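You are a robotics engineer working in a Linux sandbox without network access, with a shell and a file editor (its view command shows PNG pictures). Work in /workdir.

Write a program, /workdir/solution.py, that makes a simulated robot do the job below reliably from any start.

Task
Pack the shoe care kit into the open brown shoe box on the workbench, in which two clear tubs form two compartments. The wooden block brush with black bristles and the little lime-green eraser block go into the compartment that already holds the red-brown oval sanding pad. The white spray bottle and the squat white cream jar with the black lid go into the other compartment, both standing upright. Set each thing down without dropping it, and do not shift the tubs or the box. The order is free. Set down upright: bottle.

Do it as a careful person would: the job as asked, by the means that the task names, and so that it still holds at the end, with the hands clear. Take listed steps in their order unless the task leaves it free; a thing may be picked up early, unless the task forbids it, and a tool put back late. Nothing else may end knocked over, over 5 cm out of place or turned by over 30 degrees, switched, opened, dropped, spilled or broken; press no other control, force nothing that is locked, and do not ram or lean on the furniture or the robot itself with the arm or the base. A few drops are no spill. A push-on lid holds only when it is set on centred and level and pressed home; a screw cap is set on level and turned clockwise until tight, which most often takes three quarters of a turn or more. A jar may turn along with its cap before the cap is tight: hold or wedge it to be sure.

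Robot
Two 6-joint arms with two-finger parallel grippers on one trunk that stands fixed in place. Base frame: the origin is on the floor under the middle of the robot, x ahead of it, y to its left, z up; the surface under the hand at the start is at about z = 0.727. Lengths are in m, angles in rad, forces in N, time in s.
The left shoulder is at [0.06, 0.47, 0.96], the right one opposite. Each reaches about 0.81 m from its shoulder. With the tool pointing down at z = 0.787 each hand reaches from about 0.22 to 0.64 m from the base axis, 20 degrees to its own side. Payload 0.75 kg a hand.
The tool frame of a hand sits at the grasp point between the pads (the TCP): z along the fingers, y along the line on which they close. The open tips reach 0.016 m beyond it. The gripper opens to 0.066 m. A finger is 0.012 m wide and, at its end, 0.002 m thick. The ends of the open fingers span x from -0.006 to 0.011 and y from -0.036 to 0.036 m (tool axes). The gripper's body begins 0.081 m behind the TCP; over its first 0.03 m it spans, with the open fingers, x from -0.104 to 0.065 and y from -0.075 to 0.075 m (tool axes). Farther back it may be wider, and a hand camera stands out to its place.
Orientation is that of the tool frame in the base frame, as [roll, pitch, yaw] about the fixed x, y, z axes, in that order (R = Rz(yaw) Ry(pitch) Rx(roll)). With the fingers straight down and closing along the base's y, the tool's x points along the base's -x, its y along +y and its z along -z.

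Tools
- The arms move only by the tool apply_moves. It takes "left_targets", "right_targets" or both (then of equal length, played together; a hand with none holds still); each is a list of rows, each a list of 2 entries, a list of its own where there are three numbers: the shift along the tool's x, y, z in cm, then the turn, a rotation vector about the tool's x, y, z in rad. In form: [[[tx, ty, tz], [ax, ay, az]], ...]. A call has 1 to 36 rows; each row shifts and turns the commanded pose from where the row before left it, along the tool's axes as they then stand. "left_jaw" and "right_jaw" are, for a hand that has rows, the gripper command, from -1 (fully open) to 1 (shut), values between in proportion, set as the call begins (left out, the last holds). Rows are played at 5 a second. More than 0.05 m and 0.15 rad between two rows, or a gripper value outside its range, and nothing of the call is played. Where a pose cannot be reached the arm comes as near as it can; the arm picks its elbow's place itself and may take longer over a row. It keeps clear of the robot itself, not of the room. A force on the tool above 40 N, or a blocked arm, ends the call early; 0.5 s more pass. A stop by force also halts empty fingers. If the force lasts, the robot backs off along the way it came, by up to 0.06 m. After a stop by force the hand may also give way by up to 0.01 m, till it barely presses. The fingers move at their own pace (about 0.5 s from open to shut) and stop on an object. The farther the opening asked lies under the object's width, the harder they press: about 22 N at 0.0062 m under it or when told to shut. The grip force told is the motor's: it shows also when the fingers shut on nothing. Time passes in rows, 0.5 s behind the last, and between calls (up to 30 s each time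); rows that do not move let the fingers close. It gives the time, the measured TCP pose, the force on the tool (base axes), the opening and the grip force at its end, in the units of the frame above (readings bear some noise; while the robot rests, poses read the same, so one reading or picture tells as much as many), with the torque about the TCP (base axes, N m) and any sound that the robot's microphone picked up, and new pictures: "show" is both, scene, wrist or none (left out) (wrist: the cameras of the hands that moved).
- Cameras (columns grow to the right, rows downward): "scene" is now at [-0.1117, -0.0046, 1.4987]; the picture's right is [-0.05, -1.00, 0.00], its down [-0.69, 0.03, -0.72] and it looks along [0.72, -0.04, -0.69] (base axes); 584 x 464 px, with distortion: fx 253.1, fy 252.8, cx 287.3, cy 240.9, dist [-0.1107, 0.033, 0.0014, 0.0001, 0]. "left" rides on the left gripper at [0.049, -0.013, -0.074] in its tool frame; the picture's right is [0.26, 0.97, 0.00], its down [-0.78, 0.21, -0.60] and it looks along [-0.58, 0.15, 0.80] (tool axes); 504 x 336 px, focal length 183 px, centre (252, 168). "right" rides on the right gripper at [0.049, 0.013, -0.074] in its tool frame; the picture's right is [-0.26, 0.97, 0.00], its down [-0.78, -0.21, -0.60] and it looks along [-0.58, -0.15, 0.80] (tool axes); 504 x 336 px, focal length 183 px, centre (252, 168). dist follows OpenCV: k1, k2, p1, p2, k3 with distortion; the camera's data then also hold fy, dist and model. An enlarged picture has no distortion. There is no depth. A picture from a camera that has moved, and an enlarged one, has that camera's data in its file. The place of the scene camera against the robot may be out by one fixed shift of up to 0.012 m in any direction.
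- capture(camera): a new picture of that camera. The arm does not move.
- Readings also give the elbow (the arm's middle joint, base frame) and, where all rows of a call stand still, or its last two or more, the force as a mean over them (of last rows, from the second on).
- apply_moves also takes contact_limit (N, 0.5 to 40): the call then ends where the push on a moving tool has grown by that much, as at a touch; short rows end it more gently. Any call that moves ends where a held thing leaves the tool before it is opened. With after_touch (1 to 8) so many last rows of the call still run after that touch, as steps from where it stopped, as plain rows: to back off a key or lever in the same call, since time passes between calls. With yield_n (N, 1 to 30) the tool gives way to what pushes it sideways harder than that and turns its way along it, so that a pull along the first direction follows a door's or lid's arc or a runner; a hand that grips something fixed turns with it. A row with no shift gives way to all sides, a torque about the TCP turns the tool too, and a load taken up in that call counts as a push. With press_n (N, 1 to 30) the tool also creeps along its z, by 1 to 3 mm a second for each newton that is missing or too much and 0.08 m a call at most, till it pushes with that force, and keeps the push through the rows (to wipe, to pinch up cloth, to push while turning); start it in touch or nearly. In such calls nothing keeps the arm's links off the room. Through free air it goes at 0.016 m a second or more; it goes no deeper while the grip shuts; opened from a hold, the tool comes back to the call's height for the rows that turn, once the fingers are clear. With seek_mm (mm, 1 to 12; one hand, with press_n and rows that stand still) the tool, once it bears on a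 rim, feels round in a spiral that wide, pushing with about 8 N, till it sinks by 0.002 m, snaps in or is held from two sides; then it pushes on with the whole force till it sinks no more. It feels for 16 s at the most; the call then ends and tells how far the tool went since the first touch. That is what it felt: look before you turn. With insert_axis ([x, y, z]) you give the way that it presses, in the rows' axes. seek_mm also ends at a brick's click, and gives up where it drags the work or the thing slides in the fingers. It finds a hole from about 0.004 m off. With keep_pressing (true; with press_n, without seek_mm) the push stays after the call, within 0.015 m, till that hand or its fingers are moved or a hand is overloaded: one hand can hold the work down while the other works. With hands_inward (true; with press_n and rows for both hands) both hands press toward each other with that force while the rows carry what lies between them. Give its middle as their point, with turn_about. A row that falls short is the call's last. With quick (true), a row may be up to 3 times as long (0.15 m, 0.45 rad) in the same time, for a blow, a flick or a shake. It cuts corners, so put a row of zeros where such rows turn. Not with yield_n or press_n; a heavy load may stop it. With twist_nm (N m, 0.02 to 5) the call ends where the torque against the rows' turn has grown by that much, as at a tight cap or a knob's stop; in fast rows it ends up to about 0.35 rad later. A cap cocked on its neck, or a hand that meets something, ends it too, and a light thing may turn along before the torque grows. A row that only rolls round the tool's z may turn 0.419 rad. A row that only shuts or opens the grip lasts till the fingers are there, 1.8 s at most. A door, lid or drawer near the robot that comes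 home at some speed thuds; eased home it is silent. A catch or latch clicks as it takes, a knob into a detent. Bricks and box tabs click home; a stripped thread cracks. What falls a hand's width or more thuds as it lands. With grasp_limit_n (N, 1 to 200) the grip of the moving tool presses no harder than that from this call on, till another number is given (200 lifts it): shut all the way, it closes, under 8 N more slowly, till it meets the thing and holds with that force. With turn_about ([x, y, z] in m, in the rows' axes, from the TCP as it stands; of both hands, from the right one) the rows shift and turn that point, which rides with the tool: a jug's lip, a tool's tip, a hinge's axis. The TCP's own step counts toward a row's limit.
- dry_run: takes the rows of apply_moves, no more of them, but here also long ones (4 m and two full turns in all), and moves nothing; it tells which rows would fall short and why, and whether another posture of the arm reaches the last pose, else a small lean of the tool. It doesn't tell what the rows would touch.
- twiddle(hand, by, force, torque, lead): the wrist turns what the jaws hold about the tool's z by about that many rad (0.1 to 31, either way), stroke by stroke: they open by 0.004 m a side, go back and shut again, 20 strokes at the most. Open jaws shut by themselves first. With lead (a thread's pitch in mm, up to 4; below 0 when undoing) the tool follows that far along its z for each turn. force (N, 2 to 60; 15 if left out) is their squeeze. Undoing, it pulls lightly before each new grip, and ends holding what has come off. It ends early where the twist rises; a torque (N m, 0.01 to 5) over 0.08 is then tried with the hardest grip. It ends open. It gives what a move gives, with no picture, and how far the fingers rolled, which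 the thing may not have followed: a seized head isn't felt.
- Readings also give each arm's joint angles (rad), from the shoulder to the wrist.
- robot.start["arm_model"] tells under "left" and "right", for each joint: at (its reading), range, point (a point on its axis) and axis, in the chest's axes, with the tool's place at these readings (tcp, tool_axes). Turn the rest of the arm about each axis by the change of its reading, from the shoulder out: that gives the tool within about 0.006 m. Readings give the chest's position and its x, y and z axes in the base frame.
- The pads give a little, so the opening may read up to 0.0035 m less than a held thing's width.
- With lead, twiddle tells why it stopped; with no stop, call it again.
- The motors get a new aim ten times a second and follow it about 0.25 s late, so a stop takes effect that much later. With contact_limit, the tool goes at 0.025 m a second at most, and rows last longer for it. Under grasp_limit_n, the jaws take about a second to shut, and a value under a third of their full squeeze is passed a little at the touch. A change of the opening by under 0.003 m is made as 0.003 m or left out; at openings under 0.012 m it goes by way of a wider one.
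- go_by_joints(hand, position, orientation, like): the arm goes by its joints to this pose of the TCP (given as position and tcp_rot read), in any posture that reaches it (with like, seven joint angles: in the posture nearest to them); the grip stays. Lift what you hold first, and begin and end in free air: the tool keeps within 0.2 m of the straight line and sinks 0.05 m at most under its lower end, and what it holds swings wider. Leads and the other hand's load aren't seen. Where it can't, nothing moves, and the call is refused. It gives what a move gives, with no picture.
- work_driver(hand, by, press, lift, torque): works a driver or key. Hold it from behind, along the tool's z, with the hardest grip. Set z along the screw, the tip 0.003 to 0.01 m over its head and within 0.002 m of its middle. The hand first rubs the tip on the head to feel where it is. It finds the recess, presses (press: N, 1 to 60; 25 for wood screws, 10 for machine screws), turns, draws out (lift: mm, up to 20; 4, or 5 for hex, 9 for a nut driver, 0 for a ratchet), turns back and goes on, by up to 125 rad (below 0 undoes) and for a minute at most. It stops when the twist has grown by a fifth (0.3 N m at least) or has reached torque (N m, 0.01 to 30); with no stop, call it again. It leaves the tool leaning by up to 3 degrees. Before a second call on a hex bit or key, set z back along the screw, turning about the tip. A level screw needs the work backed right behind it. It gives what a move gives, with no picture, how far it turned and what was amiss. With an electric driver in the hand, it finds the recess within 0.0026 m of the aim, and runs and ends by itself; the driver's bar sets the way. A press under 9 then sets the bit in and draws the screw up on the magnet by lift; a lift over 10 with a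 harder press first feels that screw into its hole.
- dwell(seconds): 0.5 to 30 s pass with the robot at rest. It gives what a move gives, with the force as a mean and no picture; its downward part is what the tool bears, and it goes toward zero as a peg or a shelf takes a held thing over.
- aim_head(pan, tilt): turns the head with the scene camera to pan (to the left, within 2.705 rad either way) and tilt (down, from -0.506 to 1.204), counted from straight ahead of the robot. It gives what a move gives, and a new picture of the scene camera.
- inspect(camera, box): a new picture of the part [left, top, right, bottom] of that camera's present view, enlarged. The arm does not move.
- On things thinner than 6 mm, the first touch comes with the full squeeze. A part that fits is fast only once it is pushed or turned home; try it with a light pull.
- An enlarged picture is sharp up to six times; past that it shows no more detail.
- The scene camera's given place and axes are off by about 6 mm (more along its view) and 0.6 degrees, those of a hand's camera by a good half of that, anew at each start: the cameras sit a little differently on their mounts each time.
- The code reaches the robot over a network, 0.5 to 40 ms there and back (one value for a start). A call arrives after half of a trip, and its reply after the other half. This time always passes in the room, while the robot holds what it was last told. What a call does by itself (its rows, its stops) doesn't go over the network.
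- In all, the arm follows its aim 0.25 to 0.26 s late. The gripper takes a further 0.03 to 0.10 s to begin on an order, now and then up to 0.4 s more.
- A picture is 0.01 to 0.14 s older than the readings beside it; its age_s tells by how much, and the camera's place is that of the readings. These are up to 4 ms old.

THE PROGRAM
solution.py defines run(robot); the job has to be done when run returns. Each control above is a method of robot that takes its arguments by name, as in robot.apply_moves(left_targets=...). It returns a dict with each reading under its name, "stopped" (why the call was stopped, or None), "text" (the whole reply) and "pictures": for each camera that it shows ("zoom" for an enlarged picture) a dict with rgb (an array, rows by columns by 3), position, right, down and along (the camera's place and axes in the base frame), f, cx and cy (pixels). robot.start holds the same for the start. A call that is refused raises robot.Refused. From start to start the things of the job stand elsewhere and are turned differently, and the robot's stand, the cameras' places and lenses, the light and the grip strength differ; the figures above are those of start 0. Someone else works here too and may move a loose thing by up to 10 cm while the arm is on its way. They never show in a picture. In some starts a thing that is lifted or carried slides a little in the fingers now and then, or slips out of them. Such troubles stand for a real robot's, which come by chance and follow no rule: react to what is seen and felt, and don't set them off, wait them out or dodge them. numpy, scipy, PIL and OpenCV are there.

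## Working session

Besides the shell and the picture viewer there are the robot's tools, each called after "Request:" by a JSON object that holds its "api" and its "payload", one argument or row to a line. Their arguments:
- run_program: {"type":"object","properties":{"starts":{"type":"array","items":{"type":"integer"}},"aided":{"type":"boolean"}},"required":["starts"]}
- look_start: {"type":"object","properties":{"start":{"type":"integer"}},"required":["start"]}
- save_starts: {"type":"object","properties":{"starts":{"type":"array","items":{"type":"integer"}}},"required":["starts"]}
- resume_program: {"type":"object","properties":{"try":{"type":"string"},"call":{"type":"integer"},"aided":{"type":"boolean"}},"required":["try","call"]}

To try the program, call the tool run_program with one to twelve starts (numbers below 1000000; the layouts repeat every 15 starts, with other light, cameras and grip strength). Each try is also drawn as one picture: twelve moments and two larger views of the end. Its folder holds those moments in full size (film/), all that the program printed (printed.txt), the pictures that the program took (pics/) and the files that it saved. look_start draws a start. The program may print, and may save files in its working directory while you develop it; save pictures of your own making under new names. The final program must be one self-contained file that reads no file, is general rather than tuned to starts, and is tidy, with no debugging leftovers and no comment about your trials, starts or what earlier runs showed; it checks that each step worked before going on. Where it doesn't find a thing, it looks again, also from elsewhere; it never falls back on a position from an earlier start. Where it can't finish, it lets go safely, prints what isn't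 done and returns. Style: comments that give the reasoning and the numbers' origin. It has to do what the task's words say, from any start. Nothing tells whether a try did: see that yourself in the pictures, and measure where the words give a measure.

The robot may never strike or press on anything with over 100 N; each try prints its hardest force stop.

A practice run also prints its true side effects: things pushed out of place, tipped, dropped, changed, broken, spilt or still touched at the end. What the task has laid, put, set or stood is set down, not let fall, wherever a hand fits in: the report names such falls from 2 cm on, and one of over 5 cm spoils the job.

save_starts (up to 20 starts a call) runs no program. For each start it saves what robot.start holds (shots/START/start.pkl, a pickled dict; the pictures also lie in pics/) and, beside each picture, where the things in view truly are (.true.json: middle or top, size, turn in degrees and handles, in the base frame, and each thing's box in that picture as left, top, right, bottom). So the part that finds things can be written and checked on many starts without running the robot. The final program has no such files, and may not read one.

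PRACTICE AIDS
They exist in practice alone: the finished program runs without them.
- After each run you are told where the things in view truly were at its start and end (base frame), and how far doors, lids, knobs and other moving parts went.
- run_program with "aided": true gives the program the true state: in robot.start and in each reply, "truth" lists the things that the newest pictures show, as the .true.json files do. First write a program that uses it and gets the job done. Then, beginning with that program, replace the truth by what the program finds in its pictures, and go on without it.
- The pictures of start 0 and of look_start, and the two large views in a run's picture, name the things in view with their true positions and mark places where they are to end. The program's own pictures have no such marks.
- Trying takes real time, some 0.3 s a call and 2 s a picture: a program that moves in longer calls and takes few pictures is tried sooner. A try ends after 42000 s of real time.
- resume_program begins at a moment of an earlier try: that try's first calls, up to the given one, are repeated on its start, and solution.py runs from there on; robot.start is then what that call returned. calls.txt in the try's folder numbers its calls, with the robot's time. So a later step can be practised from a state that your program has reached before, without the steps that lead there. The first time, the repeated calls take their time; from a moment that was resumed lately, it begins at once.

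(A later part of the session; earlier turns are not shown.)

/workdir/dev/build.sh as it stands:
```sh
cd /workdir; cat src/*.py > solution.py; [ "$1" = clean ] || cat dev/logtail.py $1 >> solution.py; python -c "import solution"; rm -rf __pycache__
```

Request:
{"api": "run_program", "payload": {
  "starts": [162897,868783,363059,787965,200971,304187,261288,515479]
}}

```text
start 162897: the program ran to its end; ended at 369 s after 229 calls; force stops 0; side effects: none; picture: runs/027_start162897/film.png
truly, at the start (base frame, m): brown shoe cream jar middle [0.45, 0.24, 0.748], turned -90.0 degrees; suds box top [0.5, 0.07, 0.735], turned -90.0 degrees; black bristle brush middle [0.272, -0.26, 0.744], turned 141.0 degrees; rinse box top [0.5, -0.07, 0.735], turned -90.0 degrees; lime eraser block middle [0.283, -0.141, 0.731], turned -128.0 degrees; shoe cleaner bottle middle [0.369, 0.212, 0.796], turned 46.0 degrees; shoe cleaner spray button middle [0.369, 0.212, 0.886], slid to -0.0 (shut 0.0, open 0.006); shoe cleaner spray top middle [0.369, 0.212, 0.863], turned 47.0 degrees; cream jar lid middle [0.45, 0.24, 0.766], turned -90.0 degrees; rinse water box middle [0.5, -0.07, 0.762], turned -90.0 degrees; soapy water box middle [0.5, 0.07, 0.76], turned -90.0 degrees; brown shoe box middle [0.5, 0.0, 0.78], turned -90.0 degrees; oval sanding pad middle [0.5, -0.07, 0.737], turned -90.0 degrees
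truly, at the end (base frame, m): brown shoe cream jar middle [0.53, 0.062, 0.756], turned -21.0 degrees; suds box top [0.501, 0.07, 0.735], turned -90.0 degrees; black bristle brush middle [0.498, -0.081, 0.756], turned 180.0 degrees; rinse box top [0.5, -0.07, 0.735], turned -90.0 degrees; lime eraser block middle [0.504, -0.049, 0.744], turned 180.0 degrees; shoe cleaner bottle middle [0.467, 0.076, 0.804], turned 96.0 degrees; brown shoe box lid middle [0.34, -0.53, 0.742], turned -90.0 degrees; black trainer middle [0.533, -0.45, 0.779], turned 90.0 degrees
truly, parts that move: shoe cleaner spray button slides from 0 (shut) to 6 (open) mm: -0 at the start, -0 to -0 on the way, -0 at the end; sneaker tongue turns from 0 (shut) to 115 (open) degrees: 6 at the start, 6 to 6 on the way, 6 at the end

start 868783: the program ran to its end; ended at 414 s after 253 calls; force stops 0; side effects: none; picture: runs/027_start868783/film.png
truly, at the start (base frame, m): brown shoe cream jar middle [0.45, 0.24, 0.748], turned -90.0 degrees; suds box top [0.5, 0.07, 0.735], turned -90.0 degrees; black bristle brush middle [0.322, -0.263, 0.744], turned 116.0 degrees; rinse box top [0.5, -0.07, 0.735], turned -90.0 degrees; lime eraser block middle [0.336, -0.079, 0.731], turned -106.0 degrees; shoe cleaner bottle middle [0.355, 0.244, 0.796], turned 38.0 degrees; shoe cleaner spray button middle [0.355, 0.244, 0.886], slid to -0.0 (shut 0.0, open 0.006); shoe cleaner spray top middle [0.355, 0.244, 0.863], turned 38.0 degrees; cream jar lid middle [0.45, 0.24, 0.766], turned -90.0 degrees; rinse water box middle [0.5, -0.07, 0.762], turned -90.0 degrees; brown shoe box middle [0.5, 0.0, 0.78], turned -90.0 degrees; oval sanding pad middle [0.5, -0.07, 0.737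], turned -90.0 degrees; soapy water box middle [0.5, 0.07, 0.76], turned -90.0 degrees
truly, at the end (base frame, m): brown shoe cream jar middle [0.53, 0.068, 0.756], turned 1.0 degrees; suds box top [0.5, 0.07, 0.735], turned -90.0 degrees; black bristle brush middle [0.504, -0.076, 0.756], turned 0.0 degrees; rinse box top [0.5, -0.07, 0.735], turned -90.0 degrees; lime eraser block middle [0.506, -0.045, 0.744], turned 1.0 degrees; shoe cleaner bottle middle [0.467, 0.081, 0.804], turned 87.0 degrees; brown shoe box lid middle [0.34, -0.53, 0.742], turned -90.0 degrees; black trainer middle [0.533, -0.45, 0.779], turned 90.0 degrees; sponge middle [0.535, -0.705, 0.743]
truly, parts that move: shoe cleaner spray button slides from 0 (shut) to 6 (open) mm: -0 at the start, -0 to -0 on the way, -0 at the end; sneaker tongue turns from 0 (shut) to 115 (open) degrees: 6 at the start, 6 to 6 on the way, 6 at the end
Packing the eraser: the eraser is no longer where it was.

start 363059: the program ran to its end; ended at 363 s after 224 calls; force stops 0; side effects: none; picture: runs/027_start363059/film.png
truly, at the start (base frame, m): brown shoe cream jar middle [0.45, 0.24, 0.748], turned -90.0 degrees; suds box top [0.5, 0.07, 0.735], turned -90.0 degrees; black bristle brush middle [0.535, -0.22, 0.744], turned -163.0 degrees; rinse box top [0.5, -0.07, 0.735], turned -90.0 degrees; lime eraser block middle [0.302, -0.119, 0.731], turned -44.0 degrees; shoe cleaner bottle middle [0.363, 0.232, 0.796], turned 4.0 degrees; shoe cleaner spray button middle [0.363, 0.232, 0.886], slid to -0.0 (shut 0.0, open 0.006); shoe cleaner spray top middle [0.363, 0.232, 0.863], turned 4.0 degrees; cream jar lid middle [0.45, 0.24, 0.766], turned -90.0 degrees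; soapy water box middle [0.5, 0.07, 0.76], turned -90.0 degrees; rinse water box middle [0.5, -0.07, 0.762], turned -90.0 degrees; brown shoe box middle [0.5, 0.0, 0.78], turned -90.0 degrees; oval sanding pad middle [0.5, -0.07, 0.737], turned -90.0 degrees; sneaker tongue middle [0.758, 0.068, 0.837], turned to 6.0 degrees (shut 0.0, open 115.0)
truly, at the end (base frame, m): brown shoe cream jar middle [0.53, 0.071, 0.756], turned -10.0 degrees; suds box top [0.501, 0.07, 0.735], turned -90.0 degrees; black bristle brush middle [0.51, -0.083, 0.756], turned 180.0 degrees; rinse box top [0.501, -0.068, 0.735], turned -90.0 degrees; lime eraser block middle [0.503, -0.047, 0.744], turned 0.0 degrees; shoe cleaner bottle middle [0.466, 0.082, 0.804], turned 13.0 degrees; brown shoe box lid middle [0.34, -0.53, 0.742], turned -90.0 degrees; black trainer middle [0.533, -0.45, 0.779], turned 90.0 degrees; sponge middle [0.535, -0.705, 0.743]
truly, parts that move: shoe cleaner spray button slides from 0 (shut) to 6 (open) mm: -0 at the start, -0 to -0 on the way, -0 at the end; sneaker tongue turns from 0 (shut) to 115 (open) degrees: 6 at the start, 6 to 6 on the way, 6 at the end

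start 787965: the program ran to its end; ended at 356 s after 227 calls; force stops 2, the hardest at 40 N; side effects: none; picture: runs/027_start787965/film.png
truly, at the start (base frame, m): brown shoe cream jar middle [0.45, 0.24, 0.748], turned -90.0 degrees; suds box top [0.5, 0.07, 0.735], turned -90.0 degrees; black bristle brush middle [0.464, -0.261, 0.744], turned 32.0 degrees; rinse box top [0.5, -0.07, 0.735], turned -90.0 degrees; lime eraser block middle [0.254, -0.202, 0.731], turned -131.0 degrees; shoe cleaner bottle middle [0.297, 0.087, 0.796], turned 90.0 degrees; shoe cleaner spray button middle [0.297, 0.087, 0.886], slid to -0.0 (shut 0.0, open 0.006); shoe cleaner spray top middle [0.297, 0.087, 0.863], turned 90.0 degrees; cream jar lid middle [0.45, 0.24, 0.766], turned -90.0 degrees; soapy water box middle [0.5, 0.07, 0.76], turned -90.0 degrees; brown shoe box middle [0.5, 0.0, 0.78], turned -90.0 degrees; rinse water box middle [0.5, -0.07, 0.762], turned -90.0 degrees; oval sanding pad middle [0.5, -0.07, 0.737], turned -90.0 degrees; sneaker tongue middle [0.758, 0.067, 0.837], turned to 6.0 degrees (shut 0.0, open 115.0)
truly, at the end (base frame, m): brown shoe cream jar middle [0.532, 0.06, 0.756], turned -90.0 degrees; suds box top [0.501, 0.069, 0.735], turned -90.0 degrees; black bristle brush middle [0.509, -0.081, 0.756], turned -7.0 degrees; rinse box top [0.501, -0.069, 0.735], turned -90.0 degrees; lime eraser block middle [0.506, -0.048, 0.744], turned 178.0 degrees; shoe cleaner bottle middle [0.466, 0.072, 0.804], turned 160.0 degrees; brown shoe box lid middle [0.34, -0.53, 0.742], turned -90.0 degrees; black trainer middle [0.533, -0.45, 0.779], turned 90.0 degrees; sponge middle [0.535, -0.705, 0.743]
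truly, parts that move: shoe cleaner spray button slides from 0 (shut) to 6 (open) mm: -0 at the start, -0 to -0 on the way, -0 at the end; sneaker tongue turns from 0 (shut) to 115 (open) degrees: 6 at the start, 6 to 6 on the way, 6 at the end

start 200971: the program ran to its end; ended at 348 s after 221 calls; force stops 0; side effects: none; picture: runs/027_start200971/film.png
truly, at the start (base frame, m): brown shoe cream jar middle [0.45, 0.24, 0.748], turned -90.0 degrees; suds box top [0.5, 0.07, 0.735], turned -90.0 degrees; black bristle brush middle [0.345, -0.284, 0.744], turned 21.0 degrees; rinse box top [0.5, -0.07, 0.735], turned -90.0 degrees; lime eraser block middle [0.302, 0.011, 0.731], turned 147.0 degrees; shoe cleaner bottle middle [0.242, 0.179, 0.796], turned 149.0 degrees; shoe cleaner spray button middle [0.242, 0.179, 0.886], slid to -0.0 (shut 0.0, open 0.006); shoe cleaner spray top middle [0.242, 0.179, 0.863], turned 149.0 degrees; cream jar lid middle [0.45, 0.24, 0.766], turned -90.0 degrees; rinse water box middle [0.5, -0.07, 0.762], turned -90.0 degrees; oval sanding pad middle [0.5, -0.07, 0.737], turned -90.0 degrees; brown shoe box middle [0.5, 0.0, 0.78], turned -90.0 degrees; soapy water box middle [0.5, 0.07, 0.76], turned -90.0 degrees
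truly, at the end (base frame, m): brown shoe cream jar middle [0.53, 0.071, 0.756], turned -90.0 degrees; suds box top [0.5, 0.07, 0.735], turned -90.0 degrees; black bristle brush middle [0.513, -0.079, 0.756], turned 0.0 degrees; rinse box top [0.5, -0.07, 0.735], turned -90.0 degrees; lime eraser block middle [0.507, -0.046, 0.744], turned -180.0 degrees; shoe cleaner bottle middle [0.466, 0.057, 0.804], turned 169.0 degrees; brown shoe box lid middle [0.34, -0.53, 0.742], turned -90.0 degrees; black trainer middle [0.533, -0.45, 0.779], turned 90.0 degrees; sponge middle [0.535, -0.705, 0.743]
truly, parts that move: shoe cleaner spray button slides from 0 (shut) to 6 (open) mm: -0 at the start, -0 to -0 on the way, -0 at the end; sneaker tongue turns from 0 (shut) to 115 (open) degrees: 6 at the start, 6 to 6 on the way, 6 at the end

start 304187: the program ran to its end; ended at 365 s after 226 calls; force stops 0; side effects: none; picture: runs/027_start304187/film.png
truly, at the start (base frame, m): brown shoe cream jar middle [0.45, 0.19, 0.748], turned -90.0 degrees; suds box top [0.5, 0.02, 0.735], turned -90.0 degrees; black bristle brush middle [0.399, -0.344, 0.744], turned -114.0 degrees; rinse box top [0.5, -0.12, 0.735], turned -90.0 degrees; lime eraser block middle [0.234, -0.228, 0.731], turned -76.0 degrees; shoe cleaner bottle middle [0.337, 0.153, 0.796], turned 18.0 degrees; shoe cleaner spray button middle [0.337, 0.153, 0.886], slid to -0.0 (shut 0.0, open 0.006); shoe cleaner spray top middle [0.337, 0.153, 0.863], turned 18.0 degrees; cream jar lid middle [0.45, 0.19, 0.766], turned -90.0 degrees; soapy water box middle [0.5, 0.02, 0.76], turned -90.0 degrees; brown shoe box middle [0.5, -0.05, 0.78], turned -90.0 degrees; rinse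 water box middle [0.5, -0.12, 0.762], turned -90.0 degrees; oval sanding pad middle [0.5, -0.12, 0.737], turned -90.0 degrees
truly, at the end (base frame, m): brown shoe cream jar middle [0.53, 0.014, 0.756], turned -61.0 degrees; suds box top [0.5, 0.02, 0.735], turned -90.0 degrees; black bristle brush middle [0.514, -0.129, 0.756], turned 180.0 degrees; rinse box top [0.501, -0.119, 0.735], turned -90.0 degrees; lime eraser block middle [0.503, -0.098, 0.744], turned 179.0 degrees; shoe cleaner bottle middle [0.467, 0.029, 0.804], turned 38.0 degrees; brown shoe box lid middle [0.34, -0.58, 0.742], turned -90.0 degrees; black trainer middle [0.533, -0.5, 0.779], turned 90.0 degrees
truly, parts that move: shoe cleaner spray button slides from 0 (shut) to 6 (open) mm: -0 at the start, -0 to -0 on the way, -0 at the end; sneaker tongue turns from 0 (shut) to 115 (open) degrees: 6 at the start, 6 to 6 on the way, 6 at the end

start 261288: the program ran to its end; ended at 355 s after 226 calls; force stops 0; side effects: none; picture: runs/027_start261288/film.png
truly, at the start (base frame, m): brown shoe cream jar middle [0.45, 0.29, 0.748], turned -90.0 degrees; suds box top [0.5, 0.12, 0.735], turned -90.0 degrees; black bristle brush middle [0.397, -0.235, 0.744], turned 53.0 degrees; rinse box top [0.5, -0.02, 0.735], turned -90.0 degrees; lime eraser block middle [0.348, -0.121, 0.731], turned -16.0 degrees; shoe cleaner bottle middle [0.25, 0.092, 0.796], turned -50.0 degrees; shoe cleaner spray button middle [0.25, 0.092, 0.886], slid to -0.0 (shut 0.0, open 0.006); shoe cleaner spray top middle [0.25, 0.092, 0.863], turned -50.0 degrees; rinse water box middle [0.5, -0.02, 0.762], turned -90.0 degrees; oval sanding pad middle [0.5, -0.02, 0.737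], turned -90.0 degrees; brown shoe box middle [0.5, 0.05, 0.78], turned -90.0 degrees; cream jar lid middle [0.45, 0.29, 0.766], turned -90.0 degrees; soapy water box middle [0.5, 0.12, 0.76], turned -90.0 degrees; black trainer middle [0.533, -0.4, 0.779], turned 90.0 degrees
truly, at the end (base frame, m): brown shoe cream jar middle [0.534, 0.118, 0.756], turned -80.0 degrees; suds box top [0.5, 0.119, 0.735], turned -90.0 degrees; black bristle brush middle [0.491, -0.02, 0.756], turned -24.0 degrees; rinse box top [0.501, -0.02, 0.735], turned -90.0 degrees; lime eraser block middle [0.519, 0.005, 0.744], turned 1.0 degrees; shoe cleaner bottle middle [0.469, 0.115, 0.804], turned 159.0 degrees; brown shoe box lid middle [0.34, -0.48, 0.742], turned -90.0 degrees; sponge middle [0.535, -0.655, 0.743]; black trainer middle [0.533, -0.4, 0.779], turned 90.0 degrees
truly, parts that move: shoe cleaner spray button slides from 0 (shut) to 6 (open) mm: -0 at the start, -0 to -0 on the way, -0 at the end; sneaker tongue turns from 0 (shut) to 115 (open) degrees: 6 at the start, 6 to 6 on the way, 6 at the end

start 515479: the program ran to its end; ended at 405 s after 254 calls; force stops 0; side effects: none; picture: runs/027_start515479/film.png
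truly, at the start (base frame, m): brown shoe cream jar middle [0.45, 0.24, 0.748], turned -90.0 degrees; suds box top [0.5, 0.07, 0.735], turned -90.0 degrees; black bristle brush middle [0.306, -0.322, 0.744], turned -8.0 degrees; rinse box top [0.5, -0.07, 0.735], turned -90.0 degrees; lime eraser block middle [0.304, -0.178, 0.731], turned 137.0 degrees; shoe cleaner bottle middle [0.291, 0.268, 0.796], turned 8.0 degrees; shoe cleaner spray button middle [0.291, 0.268, 0.886], slid to -0.0 (shut 0.0, open 0.006); shoe cleaner spray top middle [0.291, 0.268, 0.863], turned 8.0 degrees; cream jar lid middle [0.45, 0.24, 0.766], turned -90.0 degrees; rinse water box middle [0.5, -0.07, 0.762], turned -90.0 degrees; oval sanding pad middle [0.5, -0.07, 0.737], turned -90.0 degrees; brown shoe box middle [0.5, 0.0, 0.78], turned -90.0 degrees; soapy water box middle [0.5, 0.07, 0.76], turned -90.0 degrees; sneaker tongue middle [0.758, 0.067, 0.837], turned to 6.0 degrees (shut 0.0, open 115.0)
truly, at the end (base frame, m): brown shoe cream jar middle [0.53, 0.064, 0.756], turned -101.0 degrees; suds box top [0.5, 0.07, 0.735], turned -90.0 degrees; black bristle brush middle [0.511, -0.074, 0.756], turned 18.0 degrees; rinse box top [0.501, -0.07, 0.735], turned -90.0 degrees; lime eraser block middle [0.47, -0.05, 0.744], turned -180.0 degrees; shoe cleaner bottle middle [0.464, 0.078, 0.804], turned 18.0 degrees; brown shoe box lid middle [0.34, -0.53, 0.742], turned -90.0 degrees; black trainer middle [0.533, -0.45, 0.779], turned 90.0 degrees
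truly, parts that move: shoe cleaner spray button slides from 0 (shut) to 6 (open) mm: -0 at the start, -0 to -0 on the way, -0 at the end; sneaker tongue turns from 0 (shut) to 115 (open) degrees: 6 at the start, 6 to 6 on the way, 6 at the end
Packing the eraser: the eraser is no longer where it was.
```

Request:
{"api": "run_program", "payload": {
  "starts": [611105,392391,524302,684533,250239,714205,395111]
}}

```text
start 611105: the program ran to its end; ended at 364 s after 225 calls; force stops 0; side effects: none; picture: runs/028_start611105/film.png
truly, at the start (base frame, m): brown shoe cream jar middle [0.45, 0.19, 0.748], turned -90.0 degrees; suds box top [0.5, 0.02, 0.735], turned -90.0 degrees; black bristle brush middle [0.263, -0.328, 0.744], turned 73.0 degrees; rinse box top [0.5, -0.12, 0.735], turned -90.0 degrees; lime eraser block middle [0.291, -0.098, 0.731], turned 173.0 degrees; shoe cleaner bottle middle [0.329, 0.135, 0.796], turned -168.0 degrees; shoe cleaner spray button middle [0.329, 0.135, 0.886], slid to -0.0 (shut 0.0, open 0.006); shoe cleaner spray top middle [0.329, 0.135, 0.863], turned -168.0 degrees; cream jar lid middle [0.45, 0.19, 0.766], turned -90.0 degrees; rinse water box middle [0.5, -0.12, 0.762], turned -90.0 degrees; brown shoe box middle [0.5, -0.05, 0.78], turned -90.0 degrees; oval sanding pad middle [0.5, -0.12, 0.737], turned -90.0 degrees; soapy water box middle [0.5, 0.02, 0.76], turned -90.0 degrees
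truly, at the end (base frame, m): brown shoe cream jar middle [0.53, 0.017, 0.756], turned -80.0 degrees; suds box top [0.501, 0.02, 0.735], turned -90.0 degrees; black bristle brush middle [0.504, -0.13, 0.756], turned 180.0 degrees; rinse box top [0.502, -0.119, 0.735], turned -90.0 degrees; lime eraser block middle [0.505, -0.096, 0.744], turned 179.0 degrees; shoe cleaner bottle middle [0.465, 0.033, 0.804], turned -148.0 degrees; brown shoe box lid middle [0.34, -0.58, 0.742], turned -90.0 degrees; black trainer middle [0.533, -0.5, 0.779], turned 90.0 degrees
truly, parts that move: shoe cleaner spray button slides from 0 (shut) to 6 (open) mm: -0 at the start, -0 to -0 on the way, -0 at the end; sneaker tongue turns from 0 (shut) to 115 (open) degrees: 6 at the start, 6 to 6 on the way, 6 at the end

start 392391: the program ran to its end; ended at 358 s after 226 calls; force stops 1, the hardest at 40 N; side effects: none; picture: runs/028_start392391/film.png
truly, at the start (base frame, m): brown shoe cream jar middle [0.4, 0.29, 0.748], turned -90.0 degrees; suds box top [0.45, 0.12, 0.735], turned -90.0 degrees; black bristle brush middle [0.318, -0.231, 0.744], turned 86.0 degrees; rinse box top [0.45, -0.02, 0.735], turned -90.0 degrees; lime eraser block middle [0.307, -0.114, 0.731], turned 2.0 degrees; shoe cleaner bottle middle [0.246, 0.171, 0.796], turned 83.0 degrees; shoe cleaner spray button middle [0.246, 0.171, 0.886], slid to -0.0 (shut 0.0, open 0.006); shoe cleaner spray top middle [0.246, 0.171, 0.863], turned 83.0 degrees; rinse water box middle [0.45, -0.02, 0.762], turned -90.0 degrees; cream jar lid middle [0.4, 0.29, 0.766], turned -90.0 degrees; oval sanding pad middle [0.45, -0.02, 0.737], turned -90.0 degrees; brown shoe box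 middle [0.45, 0.05, 0.78], turned -90.0 degrees; soapy water box middle [0.45, 0.12, 0.76], turned -90.0 degrees; sneaker tongue middle [0.708, 0.118, 0.837], turned to 6.0 degrees (shut 0.0, open 115.0); black trainer middle [0.483, -0.4, 0.779], turned 90.0 degrees; pale shoe brush middle [0.699, -0.001, 0.749], turned 134.0 degrees
truly, at the end (base frame, m): brown shoe cream jar middle [0.48, 0.123, 0.756], turned -1.0 degrees; suds box top [0.451, 0.119, 0.735], turned -90.0 degrees; black bristle brush middle [0.448, -0.015, 0.756], turned 17.0 degrees; rinse box top [0.451, -0.019, 0.735], turned -90.0 degrees; lime eraser block middle [0.491, -0.04, 0.743], turned -13.0 degrees; shoe cleaner bottle middle [0.418, 0.108, 0.804], turned 122.0 degrees; brown shoe box lid middle [0.29, -0.48, 0.742], turned -90.0 degrees; sponge middle [0.485, -0.655, 0.743]; black trainer middle [0.483, -0.4, 0.779], turned 90.0 degrees
truly, parts that move: shoe cleaner spray button slides from 0 (shut) to 6 (open) mm: -0 at the start, -0 to -0 on the way, -0 at the end; sneaker tongue turns from 0 (shut) to 115 (open) degrees: 6 at the start, 6 to 6 on the way, 6 at the end; shoe dryer door turns from 0 (shut) to 115 (open) degrees: 0 at the start, 0 to 0 on the way, 0 at the end

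start 524302: the program ran to its end; ended at 396 s after 253 calls; force stops 0; side effects: none; picture: runs/028_start524302/film.png
truly, at the start (base frame, m): brown shoe cream jar middle [0.45, 0.24, 0.748], turned -90.0 degrees; suds box top [0.5, 0.07, 0.735], turned -90.0 degrees; black bristle brush middle [0.353, -0.247, 0.744], turned 129.0 degrees; rinse box top [0.5, -0.07, 0.735], turned -90.0 degrees; lime eraser block middle [0.314, -0.049, 0.731], turned 151.0 degrees; shoe cleaner bottle middle [0.277, 0.077, 0.796], turned -135.0 degrees; shoe cleaner spray button middle [0.277, 0.077, 0.886], slid to -0.0 (shut 0.0, open 0.006); shoe cleaner spray top middle [0.277, 0.077, 0.863], turned -135.0 degrees; cream jar lid middle [0.45, 0.24, 0.766], turned -90.0 degrees; soapy water box middle [0.5, 0.07, 0.76], turned -90.0 degrees; rinse water box middle [0.5, -0.07, 0.762], turned -90.0 degrees; brown shoe box middle [0.5, 0.0, 0.78], turned -90.0 degrees; oval sanding pad middle [0.5, -0.07, 0.737], turned -90.0 degrees; black trainer middle [0.533, -0.45, 0.779], turned 90.0 degrees; sneaker tongue middle [0.758, 0.067, 0.837], turned to 6.0 degrees (shut 0.0, open 115.0)
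truly, at the end (base frame, m): brown shoe cream jar middle [0.536, 0.064, 0.756], turned -79.0 degrees; suds box top [0.501, 0.069, 0.735], turned -90.0 degrees; black bristle brush middle [0.51, -0.078, 0.756], turned 0.0 degrees; rinse box top [0.5, -0.07, 0.735], turned -90.0 degrees; lime eraser block middle [0.502, -0.047, 0.744], turned -180.0 degrees; shoe cleaner bottle middle [0.469, 0.078, 0.804], turned -104.0 degrees; brown shoe box lid middle [0.34, -0.53, 0.742], turned -90.0 degrees; black trainer middle [0.533, -0.45, 0.779], turned 90.0 degrees
truly, parts that move: shoe cleaner spray button slides from 0 (shut) to 6 (open) mm: -0 at the start, -0 to -0 on the way, -0 at the end; sneaker tongue turns from 0 (shut) to 115 (open) degrees: 6 at the start, 6 to 6 on the way, 6 at the end
Packing the eraser: the eraser is no longer where it was.

start 684533: the program ran to its end; ended at 363 s after 227 calls; force stops 0; side effects: none; picture: runs/028_start684533/film.png
truly, at the start (base frame, m): brown shoe cream jar middle [0.45, 0.24, 0.748], turned -90.0 degrees; suds box top [0.5, 0.07, 0.735], turned -90.0 degrees; black bristle brush middle [0.517, -0.231, 0.744], turned -46.0 degrees; rinse box top [0.5, -0.07, 0.735], turned -90.0 degrees; lime eraser block middle [0.309, 0.022, 0.731], turned -6.0 degrees; shoe cleaner bottle middle [0.354, 0.236, 0.796], turned 104.0 degrees; shoe cleaner spray button middle [0.354, 0.236, 0.886], slid to -0.0 (shut 0.0, open 0.006); shoe cleaner spray top middle [0.354, 0.236, 0.863], turned 104.0 degrees; cream jar lid middle [0.45, 0.24, 0.766], turned -90.0 degrees; soapy water box middle [0.5, 0.07, 0.76], turned -90.0 degrees; rinse water box middle [0.5, -0.07, 0.762], turned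 -90.0 degrees; brown shoe box middle [0.5, 0.0, 0.78], turned -90.0 degrees; oval sanding pad middle [0.5, -0.07, 0.737], turned -90.0 degrees
truly, at the end (base frame, m): brown shoe cream jar middle [0.534, 0.066, 0.756], turned 1.0 degrees; suds box top [0.501, 0.069, 0.735], turned -90.0 degrees; black bristle brush middle [0.508, -0.082, 0.756], turned 173.0 degrees; rinse box top [0.501, -0.07, 0.735], turned -90.0 degrees; lime eraser block middle [0.505, -0.048, 0.744], turned -1.0 degrees; shoe cleaner bottle middle [0.465, 0.065, 0.804], turned 134.0 degrees; brown shoe box lid middle [0.34, -0.53, 0.742], turned -90.0 degrees; black trainer middle [0.533, -0.45, 0.779], turned 90.0 degrees; sponge middle [0.535, -0.705, 0.743]
truly, parts that move: shoe cleaner spray button slides from 0 (shut) to 6 (open) mm: -0 at the start, -0 to -0 on the way, -0 at the end; sneaker tongue turns from 0 (shut) to 115 (open) degrees: 6 at the start, 6 to 6 on the way, 6 at the end

start 250239: the program ran to its end; ended at 406 s after 249 calls; force stops 0; side effects: none; picture: runs/028_start250239/film.png
truly, at the start (base frame, m): brown shoe cream jar middle [0.45, 0.34, 0.748], turned -90.0 degrees; suds box top [0.5, 0.17, 0.735], turned -90.0 degrees; black bristle brush middle [0.284, -0.217, 0.744], turned 139.0 degrees; rinse box top [0.5, 0.03, 0.735], turned -90.0 degrees; lime eraser block middle [0.259, -0.001, 0.731], turned 1.0 degrees; shoe cleaner bottle middle [0.264, 0.294, 0.796], turned -53.0 degrees; shoe cleaner spray button middle [0.264, 0.294, 0.886], slid to -0.0 (shut 0.0, open 0.006); shoe cleaner spray top middle [0.264, 0.294, 0.863], turned -53.0 degrees; rinse water box middle [0.5, 0.03, 0.762], turned -90.0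 degrees; oval sanding pad middle [0.5, 0.03, 0.737], turned -90.0 degrees; brown shoe box middle [0.5, 0.1, 0.78], turned -90.0 degrees; cream jar lid middle [0.45, 0.34, 0.766], turned -90.0 degrees; soapy water box middle [0.5, 0.17, 0.76], turned -90.0 degrees; black trainer middle [0.533, -0.35, 0.779], turned 90.0 degrees
truly, at the end (base frame, m): brown shoe cream jar middle [0.529, 0.176, 0.756], turned -1.0 degrees; suds box top [0.501, 0.169, 0.735], turned -90.0 degrees; black bristle brush middle [0.519, 0.027, 0.762], turned 163.0 degrees; rinse box top [0.501, 0.029, 0.735], turned -90.0 degrees; lime eraser block middle [0.519, 0.008, 0.744], turned 167.0 degrees; shoe cleaner bottle middle [0.467, 0.156, 0.804], turned -44.0 degrees; brown shoe box lid middle [0.34, -0.43, 0.742], turned -90.0 degrees; sponge middle [0.535, -0.605, 0.743]
truly, parts that move: shoe cleaner spray button slides from 0 (shut) to 6 (open) mm: -0 at the start, -0 to -0 on the way, -0 at the end; shoe dryer door turns from 0 (shut) to 115 (open) degrees: 0 at the start, 0 to 0 on the way, 0 at the end; sneaker tongue turns from 0 (shut) to 115 (open) degrees: 6 at the start, 6 to 6 on the way, 6 at the end; dryer heat dial turns from -50 (shut) to 50 (open) degrees: -50 at the start, -50 to -50 on the way, -50 at the end
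Packing the brush: the brush is no longer where it was.

start 714205: the program ran to its end; ended at 368 s after 231 calls; force stops 0; side effects: none; picture: runs/028_start714205/film.png
truly, at the start (base frame, m): brown shoe cream jar middle [0.45, 0.29, 0.748], turned -90.0 degrees; suds box top [0.5, 0.12, 0.735], turned -90.0 degrees; black bristle brush middle [0.4, -0.243, 0.744], turned 51.0 degrees; rinse box top [0.5, -0.02, 0.735], turned -90.0 degrees; lime eraser block middle [0.307, -0.078, 0.731], turned -46.0 degrees; shoe cleaner bottle middle [0.342, 0.267, 0.796], turned 149.0 degrees; shoe cleaner spray button middle [0.342, 0.267, 0.886], slid to -0.0 (shut 0.0, open 0.006); shoe cleaner spray top middle [0.342, 0.267, 0.863], turned 149.0 degrees; cream jar lid middle [0.45, 0.29, 0.766], turned -90.0 degrees; soapy water box middle [0.5, 0.12, 0.76], turned -90.0 degrees; rinse water box middle [0.5, -0.02, 0.762], turned -90.0 degrees; brown shoe box middle [0.5, 0.05, 0.78], turned -90.0 degrees; oval sanding pad middle [0.5, -0.02, 0.737], turned -90.0 degrees
truly, at the end (base frame, m): brown shoe cream jar middle [0.532, 0.124, 0.756], turned 60.0 degrees; suds box top [0.501, 0.119, 0.735], turned -90.0 degrees; black bristle brush middle [0.515, -0.03, 0.756], turned 1.0 degrees; rinse box top [0.499, -0.02, 0.735], turned -90.0 degrees; lime eraser block middle [0.514, 0.005, 0.744], turned -1.0 degrees; shoe cleaner bottle middle [0.469, 0.116, 0.804], turned 8.0 degrees; brown shoe box lid middle [0.34, -0.48, 0.742], turned -90.0 degrees; sponge middle [0.535, -0.655, 0.743]; black trainer middle [0.533, -0.4, 0.779], turned 90.0 degrees
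truly, parts that move: shoe cleaner spray button slides from 0 (shut) to 6 (open) mm: -0 at the start, -0 to -0 on the way, -0 at the end; sneaker tongue turns from 0 (shut) to 115 (open) degrees: 6 at the start, 6 to 6 on the way, 6 at the end

start 395111: the program ran to its end; ended at 342 s after 222 calls; force stops 0; side effects: none; picture: runs/028_start395111/film.png
truly, at the start (base frame, m): brown shoe cream jar middle [0.5, 0.24, 0.748], turned -90.0 degrees; suds box top [0.55, 0.07, 0.735], turned -90.0 degrees; black bristle brush middle [0.316, -0.179, 0.744], turned -138.0 degrees; rinse box top [0.55, -0.07, 0.735], turned -90.0 degrees; lime eraser block middle [0.316, -0.03, 0.731], turned -149.0 degrees; shoe cleaner bottle middle [0.294, 0.065, 0.796], turned 137.0 degrees; shoe cleaner spray button middle [0.294, 0.065, 0.886], slid to -0.0 (shut 0.0, open 0.006); shoe cleaner spray top middle [0.294, 0.065, 0.863], turned 137.0 degrees; cream jar lid middle [0.5, 0.24, 0.766], turned -90.0 degrees; soapy water box middle [0.55, 0.07, 0.76], turned -90.0 degrees; rinse water box middle [0.55, -0.07, 0.762], turned -90.0 degrees; brown shoe box middle [0.55, 0.0, 0.78], turned -90.0 degrees; oval sanding pad middle [0.55, -0.07, 0.737], turned -90.0 degrees
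truly, at the end (base frame, m): brown shoe cream jar middle [0.583, 0.062, 0.756], turned -81.0 degrees; suds box top [0.551, 0.069, 0.735], turned -90.0 degrees; black bristle brush middle [0.557, -0.072, 0.756], turned 163.0 degrees; rinse box top [0.55, -0.07, 0.735], turned -90.0 degrees; lime eraser block middle [0.582, -0.039, 0.742], turned 163.0 degrees; shoe cleaner bottle middle [0.517, 0.081, 0.804], turned 167.0 degrees; brown shoe box lid middle [0.39, -0.53, 0.742], turned -90.0 degrees
truly, parts that move: shoe cleaner spray button slides from 0 (shut) to 6 (open) mm: -0 at the start, -0 to -0 on the way, -0 at the end; sneaker tongue turns from 0 (shut) to 115 (open) degrees: 6 at the start, 6 to 6 on the way, 6 at the end
```

```bash
cd /workdir && cp solution.py dev/solution_028.py; for r in 028_start250239 028_start395111; do ls runs/$r/pics | grep png | tail -42 | sed 's/.png//' | tr '\n' ' '; echo; done
```

```text
105_zoom 106_zoom 110_left 116_left 119_left 127_zoom 129_left 133_left 134_zoom 140_left 158_left 160_zoom 161_zoom 162_zoom 165_right 170_right 173_right 183_zoom 184_zoom 185_zoom 186_zoom 187_zoom 188_zoom 191_left 197_left 200_left 210_zoom 212_left 214_left 215_zoom 221_left 236_left 238_zoom 239_zoom 241_left 247_left 250_left 258_left 261_left 262_zoom 267_left 283_left 
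063_left 072_zoom 074_left 077_left 078_zoom 084_left 102_left 105_zoom 106_zoom 107_zoom 108_zoom 111_right 117_right 120_right 131_zoom 133_right 136_right 137_zoom 142_right 158_right 161_zoom 162_zoom 163_zoom 165_right 171_right 174_right 181_zoom 184_right 186_right 187_zoom 193_right 208_right 210_zoom 211_zoom 214_left 219_left 222_left 231_left 233_left 234_zoom 239_left 256_left 
```

```bash
cd /workdir && python -c "
from PIL import Image
L=[('028_start250239',n) for n in ('158_left','188_zoom','212_left','214_left','221_left','236_left')]+[('028_start395111',n) for n in ('142_right','158_right','208_right')]
im=Image.new('RGB',(1512,1008))
for k,(d,n) in enumerate(L): im.paste(Image.open('runs/'+d+'/pics/'+n+'.png').resize((504,336)),(504*(k%3),336*(k//3)))
im.save('/tmp/o.png')"
```

```text
(no output)
```

View /tmp/o.png

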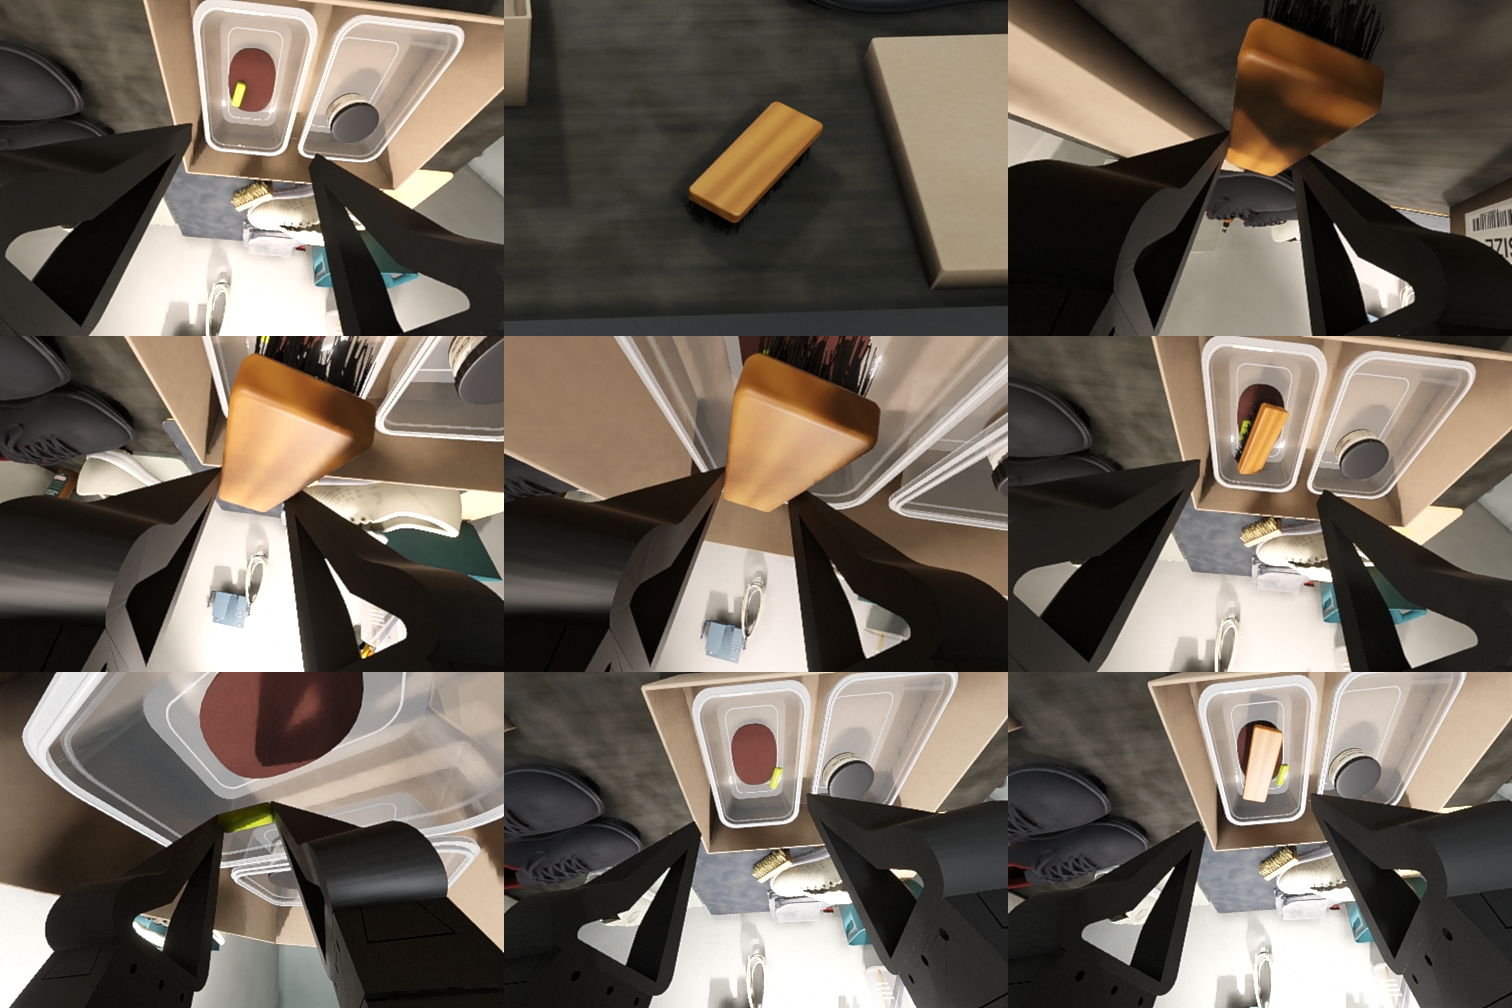

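```bash
cd /workdir && bash dev/build.sh
```

```text
(no output)
```

Request:
{"api": "run_program", "payload": {
  "starts": [250239,395111],
  "aided": true
}}

```text
start 250239: the program ran to its end; ended at 406 s after 253 calls; force stops 0; side effects: none; picture: runs/029_start250239/film.png
truly, at the start (base frame, m): brown shoe cream jar middle [0.45, 0.34, 0.748], turned -90.0 degrees; suds box top [0.5, 0.17, 0.735], turned -90.0 degrees; black bristle brush middle [0.284, -0.217, 0.744], turned 139.0 degrees; rinse box top [0.5, 0.03, 0.735], turned -90.0 degrees; lime eraser block middle [0.259, -0.001, 0.731], turned 1.0 degrees; shoe cleaner bottle middle [0.264, 0.294, 0.796], turned -53.0 degrees; shoe cleaner spray button middle [0.264, 0.294, 0.886], slid to -0.0 (shut 0.0, open 0.006); shoe cleaner spray top middle [0.264, 0.294, 0.863], turned -53.0 degrees; rinse water box middle [0.5, 0.03, 0.762], turned -90.0 degrees; oval sanding pad middle [0.5, 0.03, 0.737], turned -90.0 degrees; brown shoe box middle [0.5, 0.1, 0.78], turned -90.0 degrees; cream jar lid middle [0.45, 0.34, 0.766], turned -90.0 degrees; soapy water box middle [0.5, 0.17, 0.76], turned -90.0 degrees; black trainer middle [0.533, -0.35, 0.779], turned 90.0 degrees
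truly, at the end (base frame, m): brown shoe cream jar middle [0.53, 0.174, 0.756], turned -1.0 degrees; suds box top [0.501, 0.17, 0.735], turned -90.0 degrees; black bristle brush middle [0.516, 0.034, 0.756], turned 23.0 degrees; rinse box top [0.5, 0.029, 0.735], turned -90.0 degrees; lime eraser block middle [0.541, 0.009, 0.743], turned 16.0 degrees; shoe cleaner bottle middle [0.467, 0.157, 0.804], turned -35.0 degrees; brown shoe box lid middle [0.34, -0.43, 0.742], turned -90.0 degrees; sponge middle [0.535, -0.605, 0.743]
truly, parts that move: shoe cleaner spray button slides from 0 (shut) to 6 (open) mm: -0 at the start, -0 to -0 on the way, -0 at the end; shoe dryer door turns from 0 (shut) to 115 (open) degrees: 0 at the start, 0 to 0 on the way, 0 at the end; sneaker tongue turns from 0 (shut) to 115 (open) degrees: 6 at the start, 6 to 6 on the way, 6 at the end; dryer heat dial turns from -50 (shut) to 50 (open) degrees: -50 at the start, -50 to -50 on the way, -50 at the end
Packing the eraser: the eraser is no longer where it was.
robot time 406 s, 253 calls, cpu 48 s

start 395111: the program ran to its end; ended at 347 s after 230 calls; force stops 1, the hardest at 40 N; side effects: none; picture: runs/029_start395111/film.png
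truly, at the start (base frame, m): brown shoe cream jar middle [0.5, 0.24, 0.748], turned -90.0 degrees; suds box top [0.55, 0.07, 0.735], turned -90.0 degrees; black bristle brush middle [0.316, -0.179, 0.744], turned -138.0 degrees; rinse box top [0.55, -0.07, 0.735], turned -90.0 degrees; lime eraser block middle [0.316, -0.03, 0.731], turned -149.0 degrees; shoe cleaner bottle middle [0.294, 0.065, 0.796], turned 137.0 degrees; shoe cleaner spray button middle [0.294, 0.065, 0.886], slid to -0.0 (shut 0.0, open 0.006); shoe cleaner spray top middle [0.294, 0.065, 0.863], turned 137.0 degrees; cream jar lid middle [0.5, 0.24, 0.766], turned -90.0 degrees; soapy water box middle [0.55, 0.07, 0.76], turned -90.0 degrees; rinse water box middle [0.55, -0.07, 0.762], turned -90.0 degrees; brown shoe box middle [0.55, 0.0, 0.78], turned -90.0 degrees; oval sanding pad middle [0.55, -0.07, 0.737], turned -90.0 degrees
truly, at the end (base frame, m): brown shoe cream jar middle [0.585, 0.06, 0.756], turned -81.0 degrees; suds box top [0.551, 0.069, 0.735], turned -90.0 degrees; black bristle brush middle [0.547, -0.069, 0.756], turned 162.0 degrees; rinse box top [0.55, -0.069, 0.735], turned -90.0 degrees; lime eraser block middle [0.572, -0.048, 0.744], turned 165.0 degrees; shoe cleaner bottle middle [0.52, 0.076, 0.804], turned -164.0 degrees; brown shoe box lid middle [0.39, -0.53, 0.742], turned -90.0 degrees
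truly, parts that move: shoe cleaner spray button slides from 0 (shut) to 6 (open) mm: -0 at the start, -0 to -0 on the way, -0 at the end; sneaker tongue turns from 0 (shut) to 115 (open) degrees: 6 at the start, 6 to 6 on the way, 6 at the end
robot time 346 s, 230 calls, cpu 38 s
```

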